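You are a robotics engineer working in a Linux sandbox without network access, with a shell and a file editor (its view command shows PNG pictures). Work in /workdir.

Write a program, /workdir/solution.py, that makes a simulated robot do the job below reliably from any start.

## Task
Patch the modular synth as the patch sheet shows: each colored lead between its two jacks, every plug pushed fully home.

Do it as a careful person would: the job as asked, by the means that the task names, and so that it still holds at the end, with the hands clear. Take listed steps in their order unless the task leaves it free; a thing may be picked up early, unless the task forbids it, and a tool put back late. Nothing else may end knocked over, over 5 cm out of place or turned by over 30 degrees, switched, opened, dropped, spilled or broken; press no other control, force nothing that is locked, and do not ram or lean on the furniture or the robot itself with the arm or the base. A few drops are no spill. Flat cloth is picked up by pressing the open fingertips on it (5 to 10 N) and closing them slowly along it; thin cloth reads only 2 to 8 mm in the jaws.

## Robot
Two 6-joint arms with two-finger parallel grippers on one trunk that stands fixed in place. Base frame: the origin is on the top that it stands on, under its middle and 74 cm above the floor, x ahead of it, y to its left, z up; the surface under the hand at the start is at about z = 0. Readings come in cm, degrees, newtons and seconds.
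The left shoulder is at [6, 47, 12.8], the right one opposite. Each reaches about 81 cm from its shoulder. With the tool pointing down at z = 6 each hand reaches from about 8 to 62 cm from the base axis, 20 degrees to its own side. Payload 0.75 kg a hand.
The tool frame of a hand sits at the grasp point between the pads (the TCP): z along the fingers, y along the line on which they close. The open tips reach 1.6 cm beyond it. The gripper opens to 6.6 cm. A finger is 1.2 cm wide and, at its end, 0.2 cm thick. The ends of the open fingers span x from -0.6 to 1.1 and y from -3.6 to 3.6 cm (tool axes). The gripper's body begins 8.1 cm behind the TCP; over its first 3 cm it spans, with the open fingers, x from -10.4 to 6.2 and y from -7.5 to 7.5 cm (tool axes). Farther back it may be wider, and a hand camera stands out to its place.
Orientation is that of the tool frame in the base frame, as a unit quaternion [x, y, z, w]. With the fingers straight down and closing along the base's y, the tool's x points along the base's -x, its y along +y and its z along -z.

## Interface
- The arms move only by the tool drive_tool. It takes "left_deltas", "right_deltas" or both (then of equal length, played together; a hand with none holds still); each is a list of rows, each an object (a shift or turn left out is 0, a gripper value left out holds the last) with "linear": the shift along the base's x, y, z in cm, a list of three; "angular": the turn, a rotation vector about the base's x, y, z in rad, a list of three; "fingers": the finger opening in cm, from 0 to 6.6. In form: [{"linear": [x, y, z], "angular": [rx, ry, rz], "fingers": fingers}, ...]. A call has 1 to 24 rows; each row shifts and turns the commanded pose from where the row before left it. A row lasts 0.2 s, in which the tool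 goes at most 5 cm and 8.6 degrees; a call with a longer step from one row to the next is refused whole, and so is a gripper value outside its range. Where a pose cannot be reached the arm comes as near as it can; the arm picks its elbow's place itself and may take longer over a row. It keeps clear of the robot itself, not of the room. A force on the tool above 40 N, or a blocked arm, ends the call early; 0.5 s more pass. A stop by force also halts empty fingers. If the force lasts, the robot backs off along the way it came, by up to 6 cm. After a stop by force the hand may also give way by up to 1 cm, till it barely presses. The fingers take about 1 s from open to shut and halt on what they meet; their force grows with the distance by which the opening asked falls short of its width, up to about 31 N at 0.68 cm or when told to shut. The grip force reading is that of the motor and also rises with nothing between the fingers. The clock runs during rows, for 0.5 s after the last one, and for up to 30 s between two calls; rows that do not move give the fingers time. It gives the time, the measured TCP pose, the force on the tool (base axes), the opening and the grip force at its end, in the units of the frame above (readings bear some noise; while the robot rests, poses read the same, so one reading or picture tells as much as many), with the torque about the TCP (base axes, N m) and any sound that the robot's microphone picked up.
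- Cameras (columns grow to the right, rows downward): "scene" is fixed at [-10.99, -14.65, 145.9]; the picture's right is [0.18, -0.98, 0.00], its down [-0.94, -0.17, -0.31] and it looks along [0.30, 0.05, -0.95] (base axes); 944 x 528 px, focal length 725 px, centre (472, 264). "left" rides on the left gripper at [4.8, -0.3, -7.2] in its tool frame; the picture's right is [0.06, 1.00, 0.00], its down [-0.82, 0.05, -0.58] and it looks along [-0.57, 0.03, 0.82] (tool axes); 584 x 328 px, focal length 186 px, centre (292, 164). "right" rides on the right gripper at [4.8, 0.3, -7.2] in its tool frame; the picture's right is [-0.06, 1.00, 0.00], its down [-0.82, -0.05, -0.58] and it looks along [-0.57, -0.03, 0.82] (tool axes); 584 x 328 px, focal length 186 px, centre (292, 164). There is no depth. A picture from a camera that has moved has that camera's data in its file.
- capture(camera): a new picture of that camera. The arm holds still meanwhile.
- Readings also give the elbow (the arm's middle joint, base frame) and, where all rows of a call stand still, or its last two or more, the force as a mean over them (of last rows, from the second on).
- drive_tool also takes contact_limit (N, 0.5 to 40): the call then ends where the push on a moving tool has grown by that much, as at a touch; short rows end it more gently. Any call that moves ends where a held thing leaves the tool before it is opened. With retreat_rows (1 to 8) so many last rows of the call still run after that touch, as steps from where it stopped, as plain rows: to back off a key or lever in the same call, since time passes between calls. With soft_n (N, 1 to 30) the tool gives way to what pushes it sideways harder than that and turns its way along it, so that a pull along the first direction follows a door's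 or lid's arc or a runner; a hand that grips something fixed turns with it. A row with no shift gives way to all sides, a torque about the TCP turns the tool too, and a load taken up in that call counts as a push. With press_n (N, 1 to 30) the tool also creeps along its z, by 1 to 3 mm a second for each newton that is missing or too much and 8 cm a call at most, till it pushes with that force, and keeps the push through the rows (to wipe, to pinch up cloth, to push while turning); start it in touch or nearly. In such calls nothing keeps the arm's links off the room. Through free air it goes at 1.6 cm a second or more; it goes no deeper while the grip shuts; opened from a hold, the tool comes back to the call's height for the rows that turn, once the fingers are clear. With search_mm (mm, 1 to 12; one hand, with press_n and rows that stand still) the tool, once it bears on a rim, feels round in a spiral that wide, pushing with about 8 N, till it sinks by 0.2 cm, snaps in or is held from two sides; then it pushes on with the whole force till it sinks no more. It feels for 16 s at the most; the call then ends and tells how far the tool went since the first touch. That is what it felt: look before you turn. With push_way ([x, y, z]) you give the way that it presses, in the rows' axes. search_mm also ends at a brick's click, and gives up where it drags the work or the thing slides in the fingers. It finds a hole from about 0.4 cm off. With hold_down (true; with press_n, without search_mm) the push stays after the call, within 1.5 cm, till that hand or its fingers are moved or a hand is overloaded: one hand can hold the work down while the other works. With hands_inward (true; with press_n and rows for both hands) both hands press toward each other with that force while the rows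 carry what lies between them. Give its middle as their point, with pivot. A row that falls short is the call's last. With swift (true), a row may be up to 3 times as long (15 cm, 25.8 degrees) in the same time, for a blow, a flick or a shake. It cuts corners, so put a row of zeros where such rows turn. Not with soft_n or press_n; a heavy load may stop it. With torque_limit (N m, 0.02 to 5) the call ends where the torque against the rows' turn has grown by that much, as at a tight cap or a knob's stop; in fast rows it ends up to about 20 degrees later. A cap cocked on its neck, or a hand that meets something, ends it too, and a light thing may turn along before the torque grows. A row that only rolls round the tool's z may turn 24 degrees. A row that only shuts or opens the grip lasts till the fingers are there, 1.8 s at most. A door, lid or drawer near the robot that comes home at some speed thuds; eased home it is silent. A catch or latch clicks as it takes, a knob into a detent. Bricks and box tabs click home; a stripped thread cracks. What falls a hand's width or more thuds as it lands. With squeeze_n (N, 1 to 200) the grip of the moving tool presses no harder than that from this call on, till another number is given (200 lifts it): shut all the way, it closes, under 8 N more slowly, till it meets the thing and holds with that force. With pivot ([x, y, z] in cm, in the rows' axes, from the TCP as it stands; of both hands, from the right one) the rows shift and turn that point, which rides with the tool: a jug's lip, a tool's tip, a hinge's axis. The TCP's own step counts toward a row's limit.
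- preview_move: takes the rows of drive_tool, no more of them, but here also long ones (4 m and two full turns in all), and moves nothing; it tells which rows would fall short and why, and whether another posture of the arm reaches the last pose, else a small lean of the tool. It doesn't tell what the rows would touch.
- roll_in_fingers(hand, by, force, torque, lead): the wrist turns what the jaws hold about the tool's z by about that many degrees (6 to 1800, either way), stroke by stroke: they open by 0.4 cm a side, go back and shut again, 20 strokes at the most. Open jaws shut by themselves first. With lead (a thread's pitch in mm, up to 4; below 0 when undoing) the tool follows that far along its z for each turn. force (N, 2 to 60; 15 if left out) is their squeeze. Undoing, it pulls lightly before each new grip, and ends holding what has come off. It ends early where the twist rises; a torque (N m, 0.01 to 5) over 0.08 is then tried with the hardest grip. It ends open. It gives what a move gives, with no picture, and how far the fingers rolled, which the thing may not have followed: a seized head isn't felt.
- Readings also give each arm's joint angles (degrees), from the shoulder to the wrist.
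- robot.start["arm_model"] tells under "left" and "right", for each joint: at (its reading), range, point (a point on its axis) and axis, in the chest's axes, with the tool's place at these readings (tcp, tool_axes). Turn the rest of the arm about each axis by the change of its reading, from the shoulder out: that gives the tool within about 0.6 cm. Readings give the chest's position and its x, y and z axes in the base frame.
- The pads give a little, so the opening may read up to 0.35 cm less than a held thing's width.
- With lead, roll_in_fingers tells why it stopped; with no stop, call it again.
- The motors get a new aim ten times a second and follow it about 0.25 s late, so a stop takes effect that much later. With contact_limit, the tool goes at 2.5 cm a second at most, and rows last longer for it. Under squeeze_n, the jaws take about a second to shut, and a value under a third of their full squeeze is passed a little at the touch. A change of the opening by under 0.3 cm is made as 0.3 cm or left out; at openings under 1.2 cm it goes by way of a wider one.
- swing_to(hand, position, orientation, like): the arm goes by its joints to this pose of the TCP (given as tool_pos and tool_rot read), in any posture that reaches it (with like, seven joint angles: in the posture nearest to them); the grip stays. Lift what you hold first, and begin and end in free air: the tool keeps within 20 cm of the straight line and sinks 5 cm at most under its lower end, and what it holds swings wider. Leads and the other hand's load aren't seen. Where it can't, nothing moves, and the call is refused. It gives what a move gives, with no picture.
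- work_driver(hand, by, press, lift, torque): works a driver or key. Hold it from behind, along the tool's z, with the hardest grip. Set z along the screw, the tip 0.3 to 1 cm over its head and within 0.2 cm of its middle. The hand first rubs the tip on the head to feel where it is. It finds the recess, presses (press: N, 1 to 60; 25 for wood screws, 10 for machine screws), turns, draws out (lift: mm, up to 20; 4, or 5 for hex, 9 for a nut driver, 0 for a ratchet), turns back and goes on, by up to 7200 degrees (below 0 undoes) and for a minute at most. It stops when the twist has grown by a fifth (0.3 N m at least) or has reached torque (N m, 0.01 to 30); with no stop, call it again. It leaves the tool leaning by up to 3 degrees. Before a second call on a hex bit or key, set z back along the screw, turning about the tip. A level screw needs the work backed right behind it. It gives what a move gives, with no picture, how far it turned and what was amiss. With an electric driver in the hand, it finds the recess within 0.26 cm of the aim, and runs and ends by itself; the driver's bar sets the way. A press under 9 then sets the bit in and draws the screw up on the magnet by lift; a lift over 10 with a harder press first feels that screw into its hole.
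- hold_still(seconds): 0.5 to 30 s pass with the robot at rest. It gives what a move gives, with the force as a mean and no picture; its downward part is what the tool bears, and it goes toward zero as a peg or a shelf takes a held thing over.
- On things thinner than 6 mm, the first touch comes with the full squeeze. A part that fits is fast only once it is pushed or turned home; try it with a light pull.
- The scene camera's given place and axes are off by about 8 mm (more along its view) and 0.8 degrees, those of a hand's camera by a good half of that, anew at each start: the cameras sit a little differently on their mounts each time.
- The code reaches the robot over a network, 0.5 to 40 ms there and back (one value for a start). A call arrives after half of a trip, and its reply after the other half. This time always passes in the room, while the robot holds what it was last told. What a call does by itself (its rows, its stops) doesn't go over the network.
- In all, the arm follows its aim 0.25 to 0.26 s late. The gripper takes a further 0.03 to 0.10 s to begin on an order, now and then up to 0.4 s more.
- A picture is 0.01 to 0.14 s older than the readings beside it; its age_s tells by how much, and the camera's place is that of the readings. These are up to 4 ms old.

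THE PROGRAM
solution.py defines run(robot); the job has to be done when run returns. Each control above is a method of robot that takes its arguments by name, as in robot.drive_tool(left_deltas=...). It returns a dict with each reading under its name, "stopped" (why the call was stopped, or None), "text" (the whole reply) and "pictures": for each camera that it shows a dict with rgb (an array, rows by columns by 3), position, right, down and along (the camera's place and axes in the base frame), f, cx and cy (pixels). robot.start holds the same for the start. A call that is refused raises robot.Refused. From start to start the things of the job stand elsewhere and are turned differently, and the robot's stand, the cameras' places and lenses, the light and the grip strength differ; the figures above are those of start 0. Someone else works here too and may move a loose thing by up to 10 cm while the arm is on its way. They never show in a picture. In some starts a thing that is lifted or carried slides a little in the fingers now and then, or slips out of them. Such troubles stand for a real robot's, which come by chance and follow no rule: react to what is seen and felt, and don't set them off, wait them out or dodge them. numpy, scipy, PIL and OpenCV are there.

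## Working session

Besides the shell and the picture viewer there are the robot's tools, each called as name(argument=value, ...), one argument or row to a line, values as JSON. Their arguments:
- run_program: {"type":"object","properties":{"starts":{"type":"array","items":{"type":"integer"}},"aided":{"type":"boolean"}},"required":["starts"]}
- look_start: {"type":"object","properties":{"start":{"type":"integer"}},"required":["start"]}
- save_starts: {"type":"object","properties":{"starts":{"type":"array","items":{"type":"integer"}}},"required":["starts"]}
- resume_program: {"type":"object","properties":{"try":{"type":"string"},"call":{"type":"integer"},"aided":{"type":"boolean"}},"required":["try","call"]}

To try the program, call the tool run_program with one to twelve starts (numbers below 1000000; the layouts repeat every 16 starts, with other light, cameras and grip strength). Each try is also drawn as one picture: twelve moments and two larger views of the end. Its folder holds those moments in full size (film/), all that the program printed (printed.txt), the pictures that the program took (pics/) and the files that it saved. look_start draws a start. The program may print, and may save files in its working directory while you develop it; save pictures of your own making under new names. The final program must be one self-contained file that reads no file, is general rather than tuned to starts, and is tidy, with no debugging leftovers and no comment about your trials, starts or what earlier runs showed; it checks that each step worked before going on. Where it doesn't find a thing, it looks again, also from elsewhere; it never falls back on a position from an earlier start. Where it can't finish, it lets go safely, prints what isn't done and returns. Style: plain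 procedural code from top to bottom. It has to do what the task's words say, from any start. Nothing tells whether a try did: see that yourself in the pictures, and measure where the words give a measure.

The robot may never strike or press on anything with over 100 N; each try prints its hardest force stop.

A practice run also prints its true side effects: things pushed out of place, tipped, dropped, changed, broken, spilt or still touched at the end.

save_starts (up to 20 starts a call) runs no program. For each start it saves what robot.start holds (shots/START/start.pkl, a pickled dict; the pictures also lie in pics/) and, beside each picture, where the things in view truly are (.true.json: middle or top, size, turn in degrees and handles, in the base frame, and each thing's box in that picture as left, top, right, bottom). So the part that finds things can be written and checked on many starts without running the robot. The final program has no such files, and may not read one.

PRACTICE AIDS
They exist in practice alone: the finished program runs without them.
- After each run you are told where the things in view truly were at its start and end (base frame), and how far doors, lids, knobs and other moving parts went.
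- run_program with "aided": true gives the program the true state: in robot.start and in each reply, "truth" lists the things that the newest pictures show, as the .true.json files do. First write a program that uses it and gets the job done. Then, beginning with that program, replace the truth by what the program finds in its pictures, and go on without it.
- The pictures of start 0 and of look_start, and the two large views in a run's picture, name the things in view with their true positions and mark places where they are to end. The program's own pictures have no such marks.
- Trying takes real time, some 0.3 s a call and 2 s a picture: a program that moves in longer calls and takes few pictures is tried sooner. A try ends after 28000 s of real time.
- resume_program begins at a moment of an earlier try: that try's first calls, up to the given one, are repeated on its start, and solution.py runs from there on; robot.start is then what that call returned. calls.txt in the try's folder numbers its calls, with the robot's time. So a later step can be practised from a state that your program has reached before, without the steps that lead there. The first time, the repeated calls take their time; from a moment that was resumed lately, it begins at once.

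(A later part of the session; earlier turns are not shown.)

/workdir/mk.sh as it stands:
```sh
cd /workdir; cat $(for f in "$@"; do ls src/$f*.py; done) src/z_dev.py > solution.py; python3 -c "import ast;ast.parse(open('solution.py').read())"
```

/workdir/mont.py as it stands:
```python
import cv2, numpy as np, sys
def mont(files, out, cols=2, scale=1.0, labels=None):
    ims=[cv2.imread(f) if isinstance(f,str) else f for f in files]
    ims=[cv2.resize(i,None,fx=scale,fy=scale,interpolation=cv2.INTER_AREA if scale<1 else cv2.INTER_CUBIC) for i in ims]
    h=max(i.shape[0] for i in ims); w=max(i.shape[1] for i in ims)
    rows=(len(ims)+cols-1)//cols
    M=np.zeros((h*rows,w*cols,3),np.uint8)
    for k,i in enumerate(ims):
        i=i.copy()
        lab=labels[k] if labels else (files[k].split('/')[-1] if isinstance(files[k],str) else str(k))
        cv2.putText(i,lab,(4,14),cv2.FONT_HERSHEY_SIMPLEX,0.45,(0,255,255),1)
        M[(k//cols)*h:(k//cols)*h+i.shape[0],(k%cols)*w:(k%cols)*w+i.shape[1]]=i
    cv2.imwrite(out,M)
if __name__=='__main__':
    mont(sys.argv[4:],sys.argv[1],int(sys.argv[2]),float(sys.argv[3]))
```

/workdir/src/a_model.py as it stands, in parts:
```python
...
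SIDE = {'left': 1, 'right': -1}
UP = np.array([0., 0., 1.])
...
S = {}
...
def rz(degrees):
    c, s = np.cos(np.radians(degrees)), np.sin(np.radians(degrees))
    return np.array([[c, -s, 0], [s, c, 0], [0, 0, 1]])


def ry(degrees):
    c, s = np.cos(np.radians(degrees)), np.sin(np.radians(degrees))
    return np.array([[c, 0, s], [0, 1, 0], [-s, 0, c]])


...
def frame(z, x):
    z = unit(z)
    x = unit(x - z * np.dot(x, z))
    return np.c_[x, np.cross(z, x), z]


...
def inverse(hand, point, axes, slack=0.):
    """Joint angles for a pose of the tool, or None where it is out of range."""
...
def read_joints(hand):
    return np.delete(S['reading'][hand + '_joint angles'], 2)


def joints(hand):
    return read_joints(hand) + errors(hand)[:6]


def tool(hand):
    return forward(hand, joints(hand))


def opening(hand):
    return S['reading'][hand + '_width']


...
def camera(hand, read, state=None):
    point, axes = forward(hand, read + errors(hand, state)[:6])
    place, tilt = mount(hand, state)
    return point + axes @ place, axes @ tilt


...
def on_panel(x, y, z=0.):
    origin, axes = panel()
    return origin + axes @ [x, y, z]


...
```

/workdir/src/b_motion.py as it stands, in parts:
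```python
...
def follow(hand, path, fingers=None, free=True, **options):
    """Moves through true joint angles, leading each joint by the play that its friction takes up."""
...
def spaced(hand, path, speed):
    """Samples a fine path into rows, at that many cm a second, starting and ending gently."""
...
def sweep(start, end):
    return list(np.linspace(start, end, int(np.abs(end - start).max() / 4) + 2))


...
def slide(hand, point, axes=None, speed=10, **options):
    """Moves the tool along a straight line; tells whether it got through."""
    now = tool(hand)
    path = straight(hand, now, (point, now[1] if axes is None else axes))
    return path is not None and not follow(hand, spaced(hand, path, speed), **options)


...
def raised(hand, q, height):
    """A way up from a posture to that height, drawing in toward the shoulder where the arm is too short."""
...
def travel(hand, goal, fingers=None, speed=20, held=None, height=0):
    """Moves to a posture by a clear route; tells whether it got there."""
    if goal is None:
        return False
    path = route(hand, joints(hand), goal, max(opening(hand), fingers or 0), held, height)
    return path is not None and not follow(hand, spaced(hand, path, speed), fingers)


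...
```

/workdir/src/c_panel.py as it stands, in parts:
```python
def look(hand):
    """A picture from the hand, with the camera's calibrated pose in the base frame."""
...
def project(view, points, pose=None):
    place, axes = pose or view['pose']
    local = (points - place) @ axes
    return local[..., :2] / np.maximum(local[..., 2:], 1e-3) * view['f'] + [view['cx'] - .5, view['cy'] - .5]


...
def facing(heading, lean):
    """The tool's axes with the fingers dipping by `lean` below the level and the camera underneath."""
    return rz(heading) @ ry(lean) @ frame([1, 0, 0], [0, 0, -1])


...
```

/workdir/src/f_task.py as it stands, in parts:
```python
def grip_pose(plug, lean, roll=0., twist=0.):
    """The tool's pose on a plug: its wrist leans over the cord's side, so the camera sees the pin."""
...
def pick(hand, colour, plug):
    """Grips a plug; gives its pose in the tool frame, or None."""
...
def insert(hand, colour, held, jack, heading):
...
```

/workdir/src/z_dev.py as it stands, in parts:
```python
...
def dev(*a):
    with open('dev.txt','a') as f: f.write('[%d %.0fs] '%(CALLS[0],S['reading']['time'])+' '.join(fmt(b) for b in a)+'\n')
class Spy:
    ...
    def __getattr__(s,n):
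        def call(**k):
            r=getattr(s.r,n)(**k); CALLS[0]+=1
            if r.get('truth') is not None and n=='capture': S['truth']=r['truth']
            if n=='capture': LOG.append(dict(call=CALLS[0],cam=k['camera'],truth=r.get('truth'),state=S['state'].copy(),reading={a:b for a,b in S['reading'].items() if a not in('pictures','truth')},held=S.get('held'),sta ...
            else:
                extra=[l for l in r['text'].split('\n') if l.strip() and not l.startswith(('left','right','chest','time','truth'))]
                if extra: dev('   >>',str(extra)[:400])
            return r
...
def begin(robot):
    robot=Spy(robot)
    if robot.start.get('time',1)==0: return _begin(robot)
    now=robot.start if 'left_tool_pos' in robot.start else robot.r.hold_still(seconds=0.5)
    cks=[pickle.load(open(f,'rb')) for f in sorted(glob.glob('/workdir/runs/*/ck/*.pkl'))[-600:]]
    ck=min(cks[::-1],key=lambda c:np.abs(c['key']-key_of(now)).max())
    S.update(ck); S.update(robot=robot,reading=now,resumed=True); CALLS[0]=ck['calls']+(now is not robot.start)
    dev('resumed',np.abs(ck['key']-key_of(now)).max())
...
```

View /workdir/v/b.png

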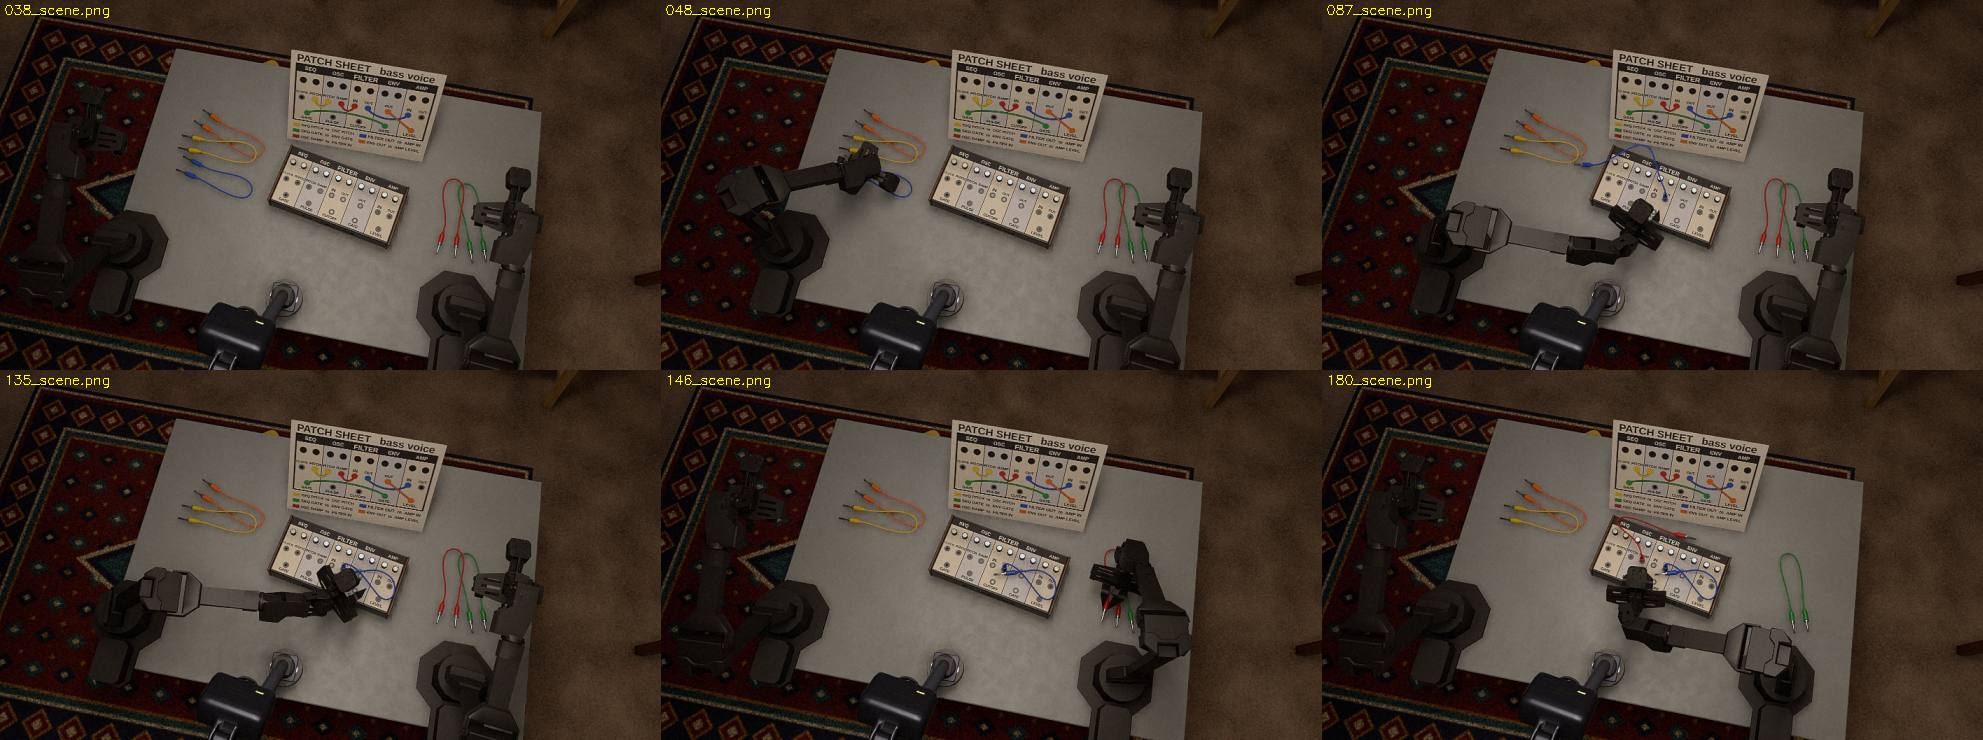

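View /workdir/v/a.png

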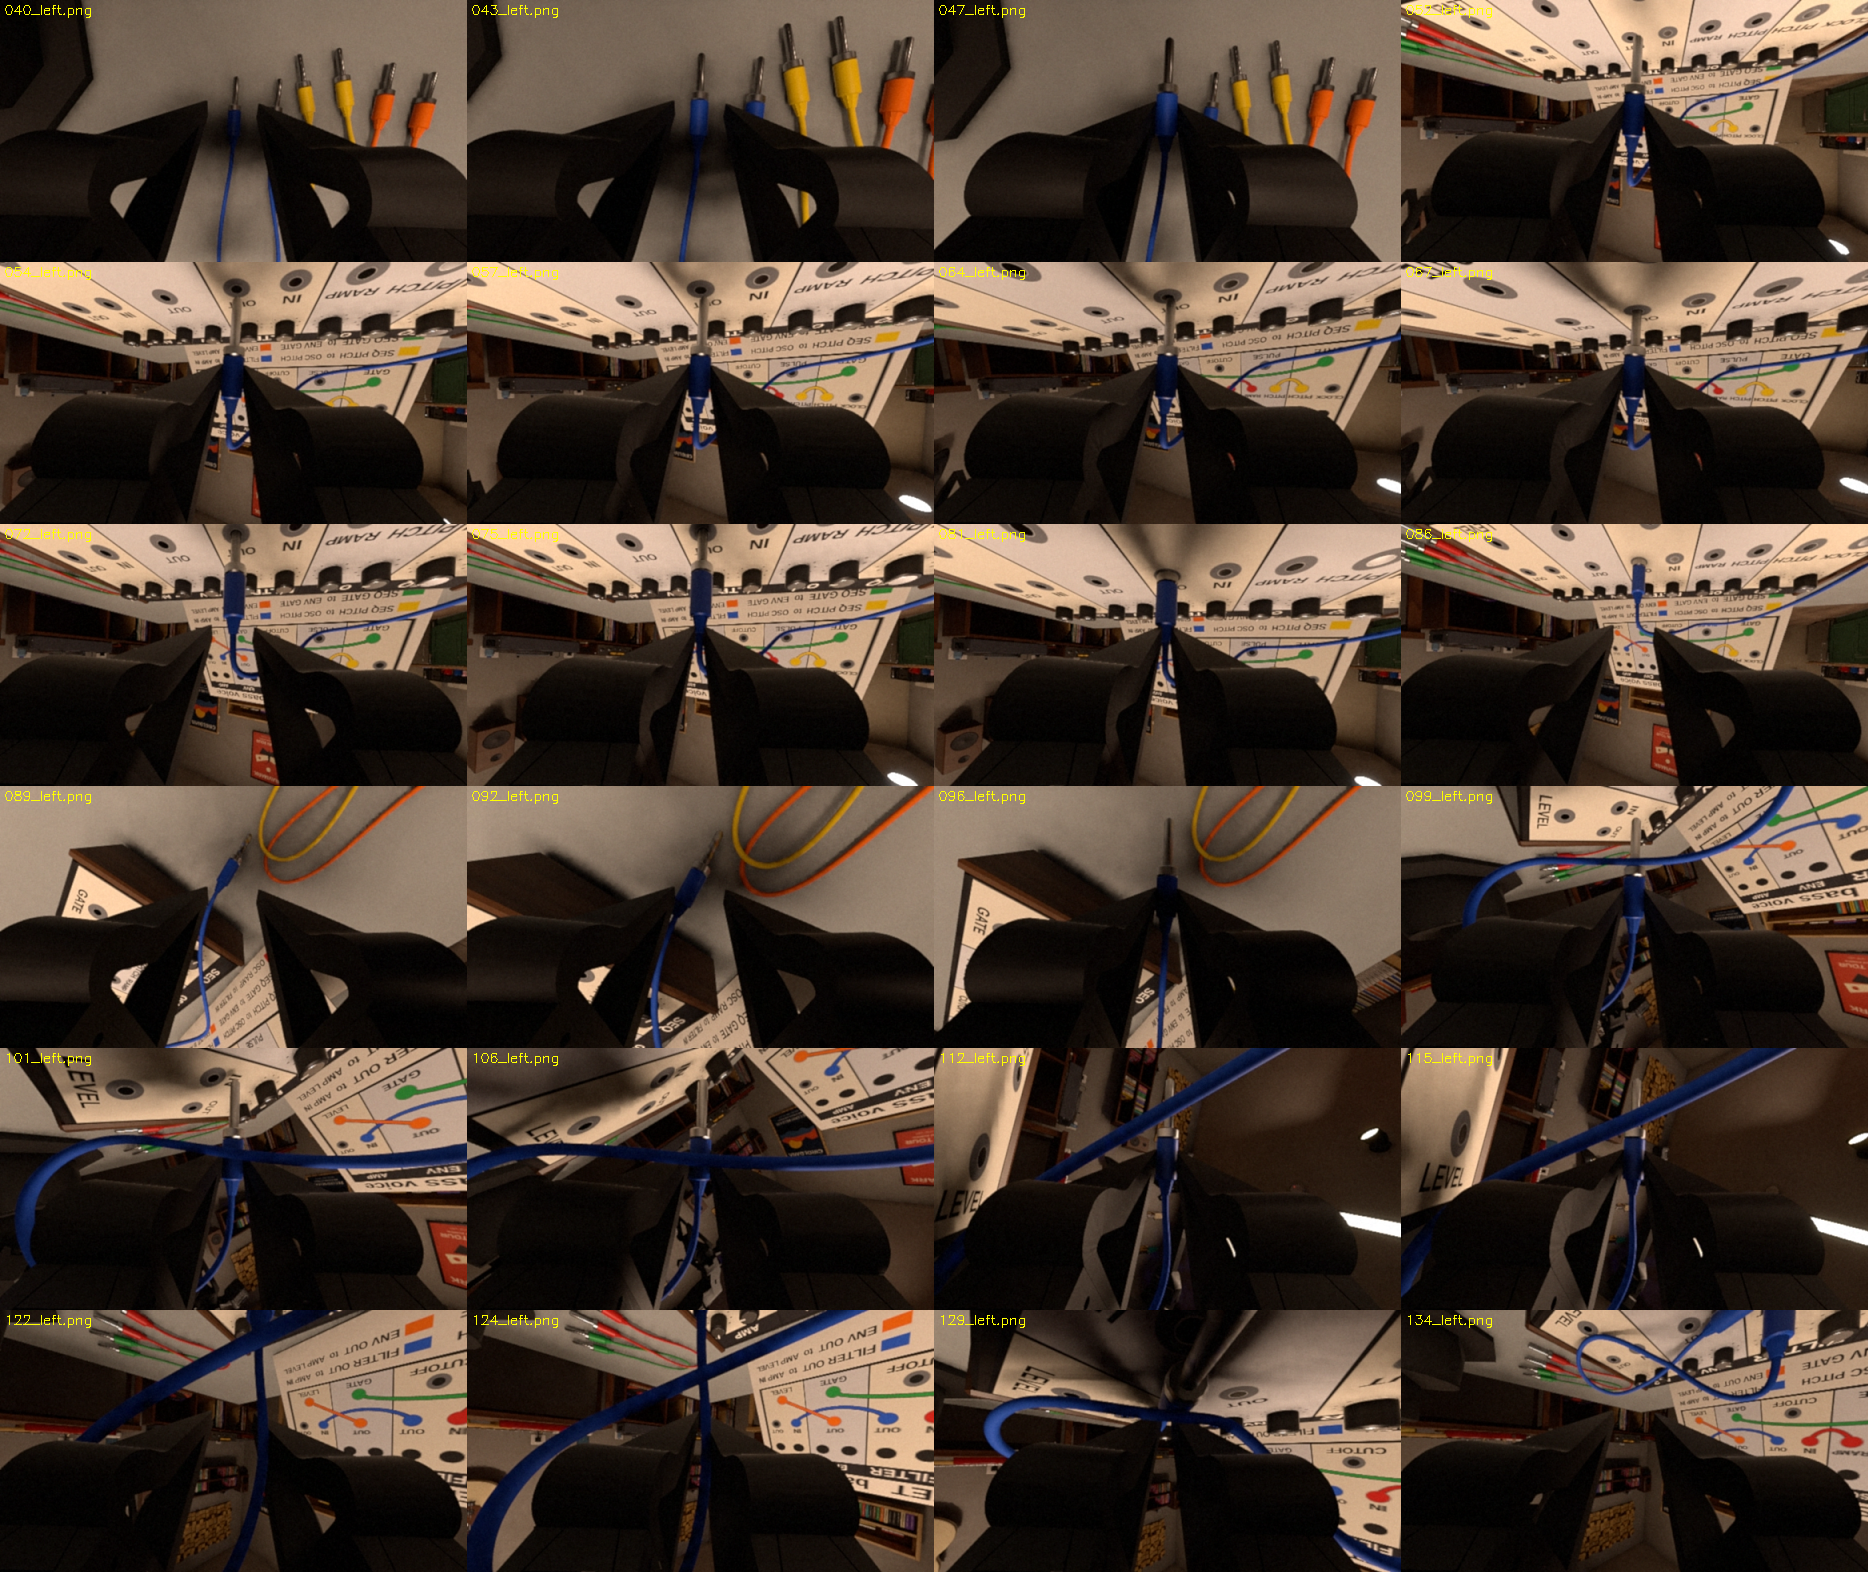

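```bash
cd /workdir; sed -i "s/if l.strip() and not l.startswith(('left','right','chest','time','truth'))/if l.strip() and not l.startswith(('left','right','chest','time','truth','stops so far'))/" src/z_dev.py
cat > src/x3.py <<'EOF'

def snap():
    S['robot'].capture(camera='scene')
def true_plugs(colour):
    out=[]
    sy=S['tsy']; A=rz(S['state'][2]-sy['yaw']-90)
    for t in S['truth']:
        if t['name']==colour+' plug':
            way=rz(t['yaw']-90)[:,0]
            out.append((A@(np.array(t['centre'])-[*sy['centre'][:2],0])+[*S['state'][:2],0],A@way,t['tilt']))
    return out
def true_plug(colour,near):
    p=min(true_plugs(colour),key=lambda p:np.linalg.norm(p[0]-near)); return p[:2]
def run(robot):
    begin(robot)
    S['tsy']=S.get('tsy') or [t for t in robot.start['truth'] if t['name']=='modular synth'][0]
    S['sheet']=(np.array([52.5,-6,13]),frame([-.94,0,.34],[0,-1,0]),(25,14))
    snap(); colour='blue'; hand,other='left','right'; s=SIDE[hand]
    plug=min(true_plugs(colour),key=lambda p:p[0][0]+abs(p[0][1]))[:2]
    held=pick(hand,colour,plug)
    p,R=tool(hand)
    for z in (20,30,40):
        path=raised(hand,joints(hand),z); follow(hand,spaced(hand,path,12)); snap(); dev(z,tool(hand)[0],true_plugs(colour))
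    spot=on_panel(-16,s*12); spot[2]=42
    for b in (150,120,90,60):
        print(b,inverse(hand,spot,grip_pose((spot,rz(s*b)[:,0]),35)[1]), inverse(hand,spot,grip_pose((spot,rz(s*b)@ry(-25)[:,0]),35)[1]))
    axes=grip_pose((spot,rz(s*120)@ry(-25)[:,0]),35)[1]
    axes=rz(s*(-60))@ry(125+25)@frame([1,0,0],[0,0,-1])
    for lean in (110,90,60,35,0,-35): print(lean,inverse(hand,spot,facing(-s*50,lean)))
    axes=facing(-s*50,90)
    follow(hand,spaced(hand,sweep(joints(hand),inverse(hand,spot,axes)),12))
    for k in range(10):
        snap(); dev('hang',tool(hand)[0],true_plugs(colour)); S['reading']=S['robot'].hold_still(seconds=0.5)
    b=min(true_plugs(colour),key=lambda p:p[0][2])[0]
    travel(other,inverse(other,b+[0,0,7]-10*rz(s*70)[:,0],facing(s*70,45)),3.2,height=20)
    look(other)
    for dz in (-2,-2,-2,-2):
        slide(hand,tool(hand)[0]+dz*UP,speed=5); look(other); snap(); dev('low',tool(hand)[0],true_plugs(colour))
    look(hand)
EOF
sh mk.sh a_ b_ c_ f_ x3
```

```text
(no output)
```

resume_program(
  try="013_start0",
  call=31,
  aided=true,
)

```text
start 0: the program crashed; ended at 60 s after 15 calls; force stops 0; side effects: modular blue lead a is still touched; picture: runs/014_start0/film.png
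truly, at the start (base frame, cm): yellow patch lead middle [40.0, 25.9, 0.8]; yellow plug middle [38.0, 38.7, 0.7], turned -180.0 degrees; yellow plug middle [42.1, 38.7, 0.7], turned 179.0 degrees; green patch lead middle [35.7, -48.3, 0.4]; green plug middle [23.8, -53.6, 0.7], turned -75.0 degrees; green plug middle [22.7, -49.7, 0.7], turned -74.0 degrees; red patch lead middle [36.3, -43.0, 0.6]; red plug middle [23.4, -45.4, 0.7], turned -90.0 degrees; red plug middle [23.4, -40.6, 0.7], turned -99.0 degrees; blue patch lead middle [29.9, 24.5, 0.6]; blue plug middle [30.5, 37.5, 0.7], turned 168.0 degrees; blue plug middle [34.7, 36.6, 0.7], turned 164.0 degrees; orange patch lead middle [43.9, 23.8, 0.5]; orange plug middle [46.5, 36.6, 0.7], turned 158.0 degrees; orange plug middle [50.5, 35.0, 0.7], turned 155.0 degrees; modular synth middle [31.3, -9.3, 3.8], turned -100.0 degrees
truly, at the end (base frame, cm): yellow patch lead middle [40.0, 25.9, 0.8]; yellow plug middle [38.0, 38.7, 0.7], turned -180.0 degrees; yellow plug middle [42.1, 38.7, 0.7], turned 179.0 degrees; green patch lead middle [35.7, -48.3, 0.4]; green plug middle [23.8, -53.6, 0.7], turned -75.0 degrees; green plug middle [22.7, -49.7, 0.7], turned -74.0 degrees; red patch lead middle [36.3, -43.0, 0.6]; red plug middle [23.4, -45.4, 0.7], turned -90.0 degrees; red plug middle [23.4, -40.6, 0.7], turned -99.0 degrees; blue patch lead middle [29.1, 27.5, 16.2]; blue plug middle [30.7, 36.9, 29.2], turned 165.0 degrees; blue plug middle [35.5, 37.2, 1.7], turned 142.0 degrees; orange patch lead middle [43.9, 23.8, 0.5]; orange plug middle [46.5, 36.6, 0.7], turned 158.0 degrees; orange plug middle [50.5, 35.0, 0.7], turned 155.0 degrees
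truly, parts that move: yellow mailer tuck flap turns from 90 (shut) to 0 (open) degrees: -0 at the start, -0 to -0 on the way, -0 at the end
150 None None
120 None None
90 None None
60 None None
110 None
90 None
60 [ 80.96250987   7.93254372  46.12391516 -15.10855547  99.27832318
  24.96345719]
35 [ 87.43442445  -9.75177032  80.13561206 -33.27791455  65.15671927
  39.12129082]
0 [ 92.21982316 -18.18493941 110.42794448 -92.46980844  42.26818064
  93.335852  ]
-35 [  87.43442445   -7.6518523   122.87871715 -147.97577396   69.88215745
  144.153892  ]
Traceback (most recent call last):
  File "solution.py", line 857, in run
    try: _run(robot)
         ~~~~^^^^^^^
  File "solution.py", line 808, in run
    follow(hand,spaced(hand,sweep(joints(hand),inverse(hand,spot,axes)),12))
                            ~~~~~^^^^^^^^^^^^^^^^^^^^^^^^^^^^^^^^^^^^^^
  File "solution.py", line 266, in sweep
    return list(np.linspace(start, end, int(np.abs(end - start).max() / 4) + 2))
                                                   ~~~~^~~~~~~
TypeError: unsupported operand type(s) for -: 'NoneType' and 'float'
```

```bash
cd /workdir; python3 - <<'EOF'
s=open('src/x3.py').read()
i=s.index("    p,R=tool(hand)\n")
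s=s[:i]+'''    path=raised(hand,joints(hand),26); follow(hand,spaced(hand,path,12))
    spot=on_panel(-16,s*22); spot[2]=40
    axes=facing(S['state'][2]-s*85,65)
    follow(hand,spaced(hand,sweep(joints(hand),inverse(hand,spot,axes)),12))
    for k in range(8):
        snap(); dev('hang',tool(hand)[0],true_plugs(colour)); S['reading']=S['robot'].hold_still(seconds=0.5)
    b=min(true_plugs(colour),key=lambda p:p[0][2])[0]
    travel(other,inverse(other,b*[1,1,0]+[0,0,14]-12*rz(s*70)[:,0],facing(s*70,50)),3.2,height=20)
    look(other)
    for dz in (-2,-2,-2,-2,-2,-2):
        slide(hand,tool(hand)[0]+dz*UP,speed=5); look(other); snap(); dev('low',tool(hand)[0],true_plugs(colour))
    look(hand)
'''
open('src/x3.py','w').write(s)
EOF
sh mk.sh a_ b_ c_ f_ x3
```

```text
(no output)
```

resume_program(
  try="013_start0",
  call=31,
  aided=true,
)

```text
start 0: the program ran to its end; ended at 82 s after 48 calls; force stops 0; side effects: modular blue lead a is still touched; picture: runs/015_start0/film.png
truly, at the start (base frame, cm): yellow patch lead middle [40.0, 25.9, 0.8]; yellow plug middle [38.0, 38.7, 0.7], turned -180.0 degrees; yellow plug middle [42.1, 38.7, 0.7], turned 179.0 degrees; green patch lead middle [35.7, -48.3, 0.4]; green plug middle [23.8, -53.6, 0.7], turned -75.0 degrees; green plug middle [22.7, -49.7, 0.7], turned -74.0 degrees; red patch lead middle [36.3, -43.0, 0.6]; red plug middle [23.4, -45.4, 0.7], turned -90.0 degrees; red plug middle [23.4, -40.6, 0.7], turned -99.0 degrees; blue patch lead middle [29.9, 24.5, 0.6]; blue plug middle [30.5, 37.5, 0.7], turned 168.0 degrees; blue plug middle [34.7, 36.6, 0.7], turned 164.0 degrees; orange patch lead middle [43.9, 23.8, 0.5]; orange plug middle [46.5, 36.6, 0.7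], turned 158.0 degrees; orange plug middle [50.5, 35.0, 0.7], turned 155.0 degrees; modular synth middle [31.3, -9.3, 3.8], turned -100.0 degrees
truly, at the end (base frame, cm): yellow patch lead middle [40.0, 25.9, 0.8]; yellow plug middle [38.0, 38.7, 0.7], turned -180.0 degrees; yellow plug middle [42.1, 38.7, 0.7], turned 179.0 degrees; green patch lead middle [35.7, -48.3, 0.4]; green plug middle [23.8, -53.6, 0.7], turned -75.0 degrees; green plug middle [22.7, -49.7, 0.7], turned -74.0 degrees; red patch lead middle [36.3, -43.0, 0.6]; red plug middle [23.4, -45.4, 0.7], turned -90.0 degrees; red plug middle [23.4, -40.6, 0.7], turned -99.0 degrees; blue patch lead middle [13.0, 6.4, 20.3]; blue plug middle [19.0, 15.6, 25.4], turned -143.0 degrees; blue plug middle [17.3, 6.9, 2.6], turned 83.0 degrees; orange patch lead middle [43.9, 23.8, 0.5]; orange plug middle [46.5, 36.6, 0.7], turned 158.0 degrees; orange plug middle [50.5, 35.0, 0.7], turned 155.0 degrees; modular synth middle [31.3, -9.3, 3.8], turned -100.0 degrees
truly, parts that move: yellow mailer tuck flap turns from 90 (shut) to 0 (open) degrees: -0 at the start, -0 to -0 on the way, -0 at the end
```

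```bash
cd /workdir; d=$(ls -d runs/* | tail -1); cut -c1-250 $d/dev.txt; python3 mont.py v/a.png 3 0.7 $(ls $d/pics/*scene.png | tail -n +3 | sed -n '1p;4p;9p;14p;12p') $(ls $d/pics/*right.png | grep -v /000_ | tail -7)
```

```text
[31 45s] resumed 0.01
[32 45s] pick left blue ([30.34 37.75  0.7 ] [0.2  0.98 0.  ]) (0.00 35 0 0)
[37 52s] down [-0.08  0.11 -0.07] (1.30 -0.90 1.30)
[38 54s] gripped 1.24
[43 61s] hang [19.69 15.38 39.87] (([19.58 15.93 37.3 ] [-0.61  0.79  0.  ] 31) ([19.3   4.93  6.2 ] [ 0.76 -0.65  0.  ] 11))
[45 62s] hang [19.58 15.21 40.08] (([19.48 15.73 37.4 ] [-0.61  0.79  0.  ] 31) ([17.4   4.81  6.2 ] [ 0.73 -0.69  0.  ] 12))
[47 63s] hang [19.58 15.21 40.08] (([19.48 15.73 37.4 ] [-0.61  0.79  0.  ] 31) ([16.3   4.89  6.2 ] [ 0.71 -0.7   0.  ] 14))
[49 64s] hang [19.58 15.21 40.08] (([19.48 15.73 37.4 ] [-0.61  0.79  0.  ] 31) ([16.19  5.19  6.  ] [ 0.73 -0.69  0.  ] 14))
[51 65s] hang [19.58 15.21 40.08] (([19.48 15.73 37.4 ] [-0.61  0.79  0.  ] 31) ([16.79  5.7   5.9 ] [ 0.74 -0.67  0.  ] 12))
[53 66s] hang [19.55 15.25 40.14] (([19.48 15.73 37.5 ] [-0.61  0.79  0.  ] 31) ([17.88  6.41  5.7 ] [ 0.76 -0.65  0.  ] 11))
[55 68s] hang [19.55 15.25 40.14] (([19.48 15.73 37.5 ] [-0.61  0.79  0.  ] 31) ([18.97  7.02  5.6 ] [ 0.77 -0.63  0.  ] 9))
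[57 68s] hang [19.55 15.25 40.14] (([19.48 15.73 37.5 ] [-0.61  0.79  0.  ] 31) ([20.26  7.94  5.6 ] [ 0.79 -0.61  0.  ] 7))
[63 75s] low [19.42 15.17 38.15] (([19.38 15.63 35.5 ] [-0.61  0.79  0.  ] 31) ([19.54 10.03  3.4 ] [ 0.79 -0.61  0.  ] 4))
[66 76s] low [19.43 15.18 36.08] (([19.38 15.73 33.4 ] [-0.61  0.79  0.  ] 31) ([19.07  7.42  3.1 ] [ 0.81 -0.59  0.  ] 10))
[69 78s] low [19.38 15.18 34.13] (([19.38 15.73 31.5 ] [-0.61  0.79  0.  ] 31) ([18.97  7.32  3.1 ] [ 0.81 -0.59  0.  ] 7))
[72 79s] low [19.21 15.18 32.15] (([19.18 15.73 29.5 ] [-0.61  0.79  0.  ] 31) ([18.47  7.22  3.1 ] [ 0.81 -0.59  0.  ] 9))
[75 81s] low [19.19 15.19 30.13] (([19.08 15.73 27.5 ] [-0.6  0.8  0. ] 31) ([17.97  7.11  2.9 ] [ 0.94 -0.33  0.  ] 21))
[78 82s] low [19.17 15.23 28.08] (([19.08 15.73 25.4 ] [-0.61  0.79  0.  ] 31) ([17.47  7.01  2.6 ] [ 0.99 -0.11  0.  ] 35))
```

View /workdir/v/a.png

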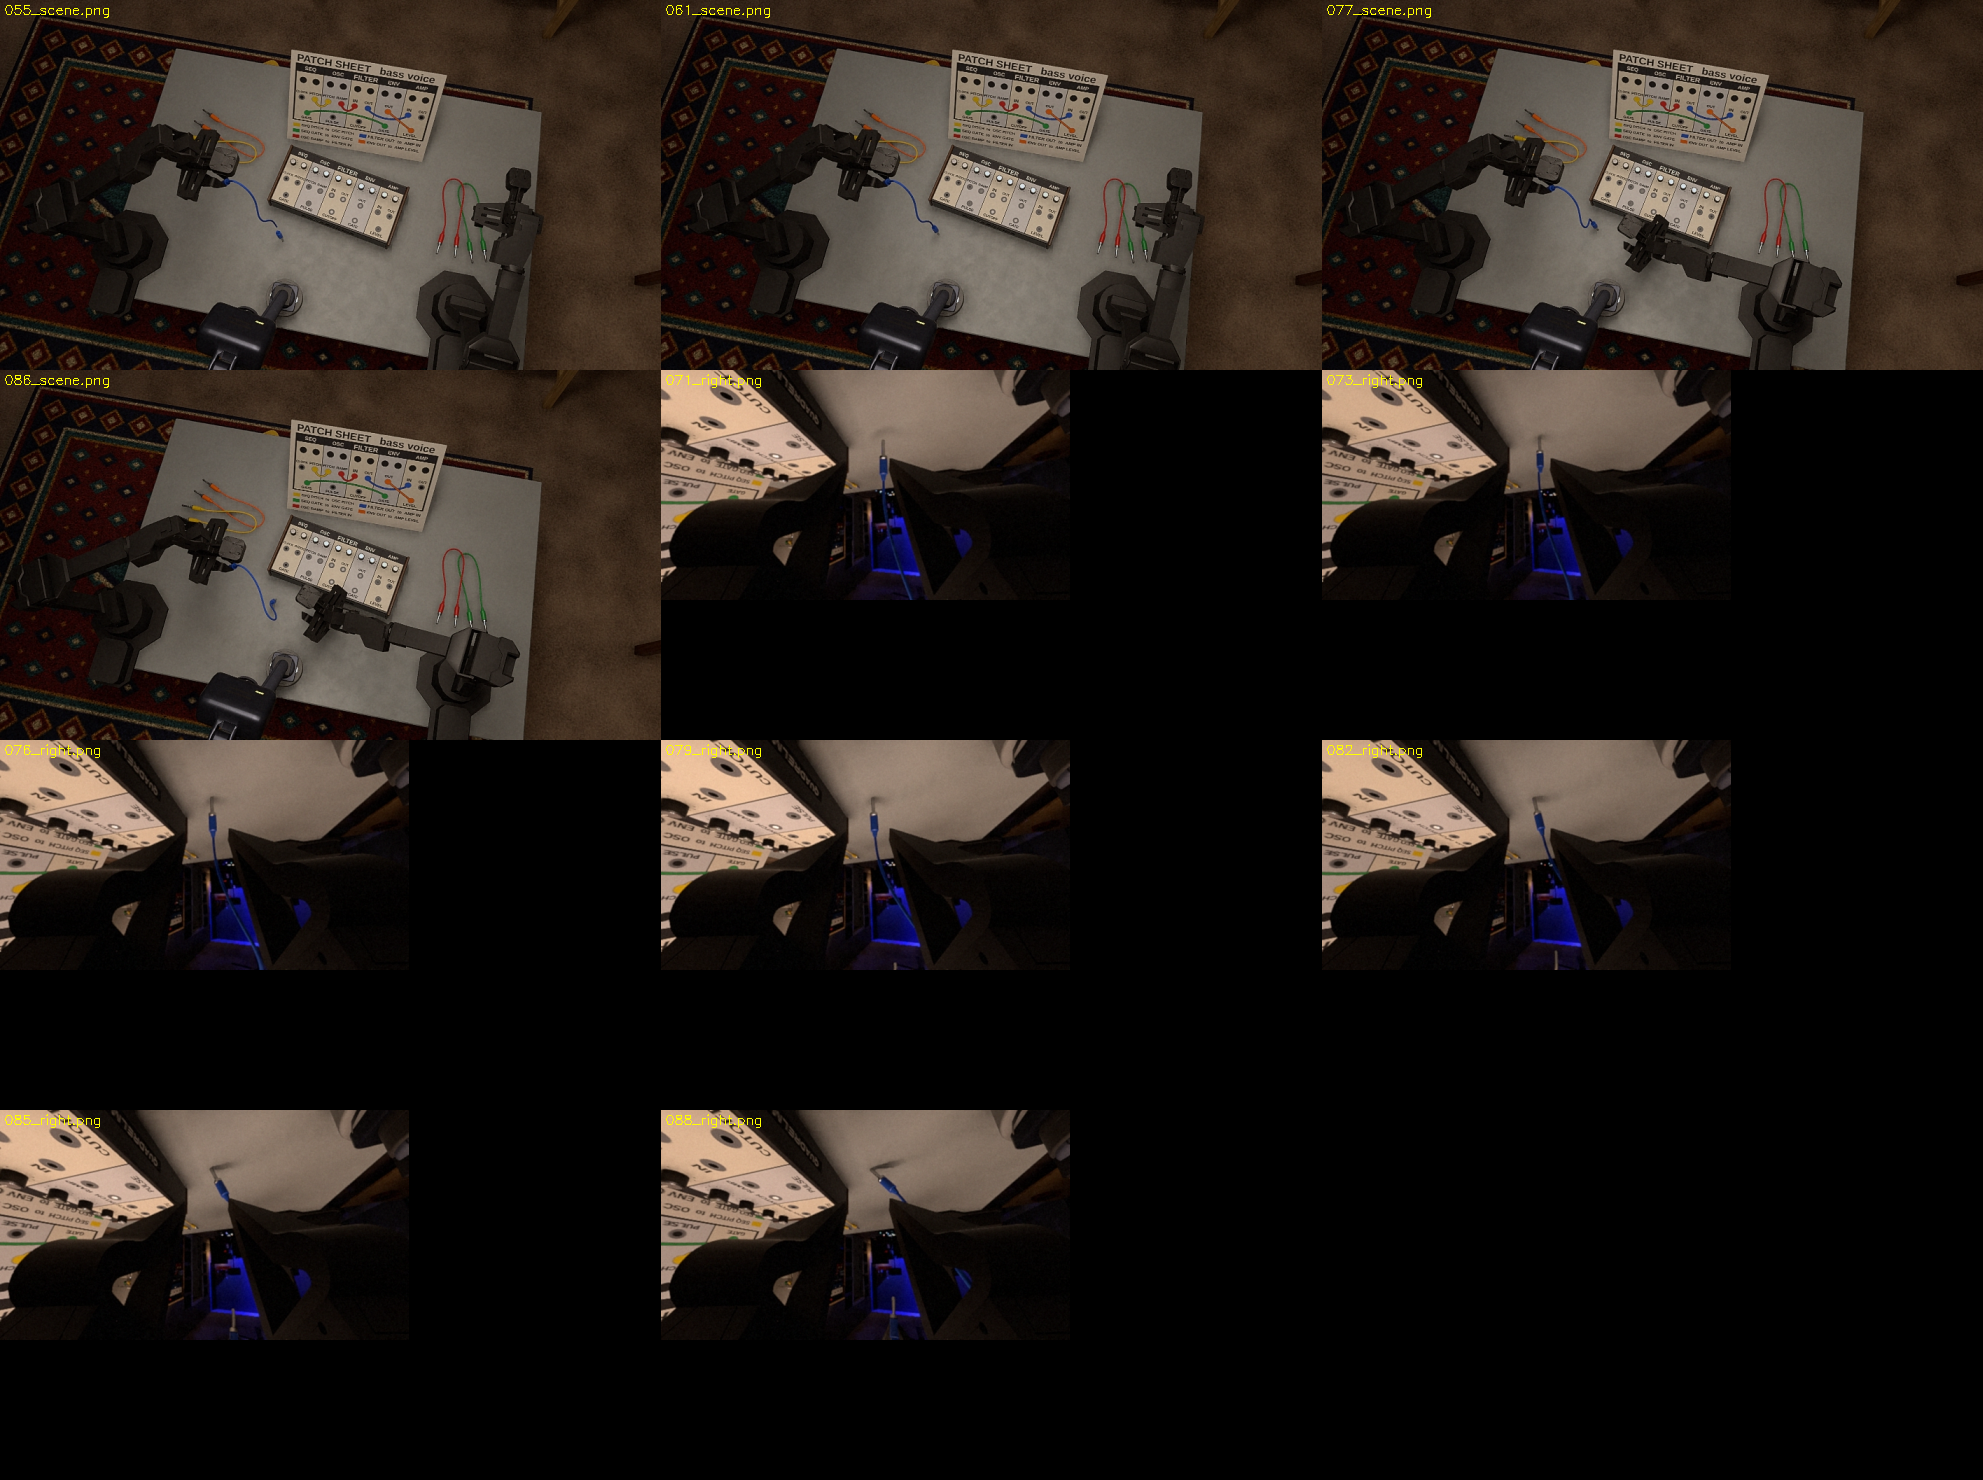

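```bash
cd /workdir; cat > dev/rp.py <<'EOF'
import sys, glob, pickle, os
sys.path.insert(0,'/workdir')
from mont import mont
def load(parts='abcde'):
    g={'dev':lambda *a:None,'checkpoint':lambda *a:None}
    for p in parts:
        for f in glob.glob(f'/workdir/src/{p}_*.py'): exec(compile(open(f).read(),f,'exec'),g)
    return g
globals().update(load('abcdef'))
np.set_printoptions(suppress=True,precision=2,linewidth=220)
def views(run,final=False):
    d=glob.glob(f'/workdir/runs/{run}*')[0]
    L=pickle.load(open(d+'/log.pkl','rb'))
    files=[f for f in sorted(glob.glob(d+'/pics/*.png'),key=lambda f:int(os.path.basename(f).split('_')[0])) if '/000_' not in f][-len(L):]
    cks=sorted(glob.glob(d+'/ck/*.pkl'))
    if cks: S.update(pickle.load(open(cks[-1],'rb')))
    for e,f in zip(L,files):
        assert e['cam'] in os.path.basename(f),(e['cam'],f)
        if e['cam']=='scene': continue
        S.update(state=L[-1]['state'] if final else e['state'],mount=e['mount'],reading=e['reading'],standing=e['standing'])
        h=e['cam']; v={k:e['pic'][k] for k in ('f','cx','cy')}
        v.update(rgb=cv2.imread(f)[...,::-1].copy(),hand=h,read=read_joints(h),width=opening(h),truth=e['truth'],call=e['call'],file=f,log=e); v['pose']=camera(h,v['read'])
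        yield v
def truths(v,sy=None):
    T=v['truth'] or []
    for t in T:
        if t['name']=='modular synth': S['tsy']=t
    sy=S['tsy']; out=[]
    for t in T:
        if t['name'].endswith(' plug'):
            c=np.array(t['centre'])+[S['state'][0]-sy['centre'][0],S['state'][1]-sy['centre'][1],0]
            out.append((t['name'][:-5],c,rz(t['yaw']-90)[:,0],t['tilt']))
    return out
EOF
cat > t10.py <<'EOF'
import pickle,glob,numpy as np,cv2
from dev.rp import *
# colours from start pictures of all layouts
import json
for k in range(16):
  st=pickle.load(open(f'shots/{k}/start.pkl','rb'))
  for h in ('left','right'):
    im=st['pictures'][h]['rgb'].astype('f4'); hsv=cv2.cvtColor(cv2.GaussianBlur(im,(0,0),.7)/255,cv2.COLOR_RGB2HSV)
    m=(hsv[...,1]<.4)&(hsv[...,2]>.25); print(k,h,np.median(im[m],0),(np.median(im[m]/im[m][:,1:2],0)),end='   ')
  print()
for run in ['012_start0','012_start3','012_start5','012_start14','013_start0','013_start3']:
    D={}
    for v in views(run,True):
        for c,p,w,t in truths(v):
            if t!=90: continue
            u=project(v,p-1.8*w); dist=np.linalg.norm(p-v['pose'][0])
            if 3<u[0]<580 and 3<u[1]<120 and dist<38 and (p-v['pose'][0])@v['pose'][1][:,2]>0:
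                x,y=np.round(u).astype(int); P=v['rgb'][y-2:y+3,x-2:x+3].reshape(-1,3).astype(float); col=P[np.argsort(P.max(1)-P.min(1))[-8:]].mean(0)
                if col.max()-col.min()>.45*col.max(): D.setdefault(c,[]).append(col.astype(int))
    print(run)
    for c in D: print('  ',c,*D[c][:9])
EOF
python3 t10.py
```

```text
0 left [127. 109.  93.] [1.18 1.   0.85]   0 right [131. 110.  94.] [1.2  1.   0.85]   
1 left [121. 106.  88.] [1.14 1.   0.84]   1 right [129. 113.  96.] [1.15 1.   0.85]   
2 left [119. 103.  86.] [1.16 1.   0.84]   2 right [139. 119. 100.] [1.18 1.   0.84]   
3 left [135. 117. 104.] [1.16 1.   0.88]   3 right [138. 123. 107.] [1.13 1.   0.87]   
4 left [137. 119. 101.] [1.16 1.   0.85]   4 right [174. 148. 123.] [1.19 1.   0.83]   
5 left [138. 114.  93.] [1.22 1.   0.81]   5 right [150. 133. 112.] [1.14 1.   0.84]   
6 left [109.  94.  82.] [1.15 1.   0.87]   6 right [121. 105.  90.] [1.16 1.   0.85]   
7 left [143. 129. 113.] [1.1  1.   0.87]   7 right [148. 137. 120.] [1.09 1.   0.87]   
8 left [108.  97.  83.] [1.11 1.   0.85]   8 right [134. 119. 100.] [1.13 1.   0.85]   
9 left [114.  98.  83.] [1.17 1.   0.84]   9 right [141. 127. 109.] [1.12 1.   0.86]   
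10 left [138. 122. 102.] [1.14 1.   0.84]   10 right [189. 166. 144.] [1.14 1.   0.86]   
11 left [127. 112.  96.] [1.14 1.   0.86]   11 right [168. 145. 122.] [1.16 1.   0.86]   
12 left [106.  98.  93.] [1.09 1.   0.94]   12 right [126. 113. 102.] [1.11 1.   0.9 ]   
13 left [126. 111. 101.] [1.14 1.   0.91]   13 right [151. 135. 117.] [1.13 1.   0.86]   
14 left [133. 117. 100.] [1.15 1.   0.85]   14 right [161. 147. 127.] [1.11 1.   0.86]   
15 left [113.  98.  84.] [1.15 1.   0.86]   15 right [117. 103.  87.] [1.14 1.   0.84]   
012_start0
   red [146  25  16] [157  36  26] [165  34  23]
012_start3
   red [144  33  25]
012_start5
   red [178  40  27] [195  53  38] [196  45  31] [203  46  33]
012_start14
   red [171  36  23] [171  36  23] [192  39  27]
013_start0
   red [144  23  15] [156  36  26] [165  35  25] [118  29  42] [ 3 11 41] [202  72  59] [194  75  63] [176  47  35] [211  72  58]
   yellow [215 151   7] [215 151   5] [216 154   4] [205 143   4] [211 149   6]
   orange [228  87   7]
   blue [ 1  4 19] [ 32  60 123] [ 30  59 123] [ 30  57 120] [ 32  55 112] [28 40 81] [ 29  60 128] [ 25  55 118] [ 27  57 125]
013_start3
   red [144  32  24]
```

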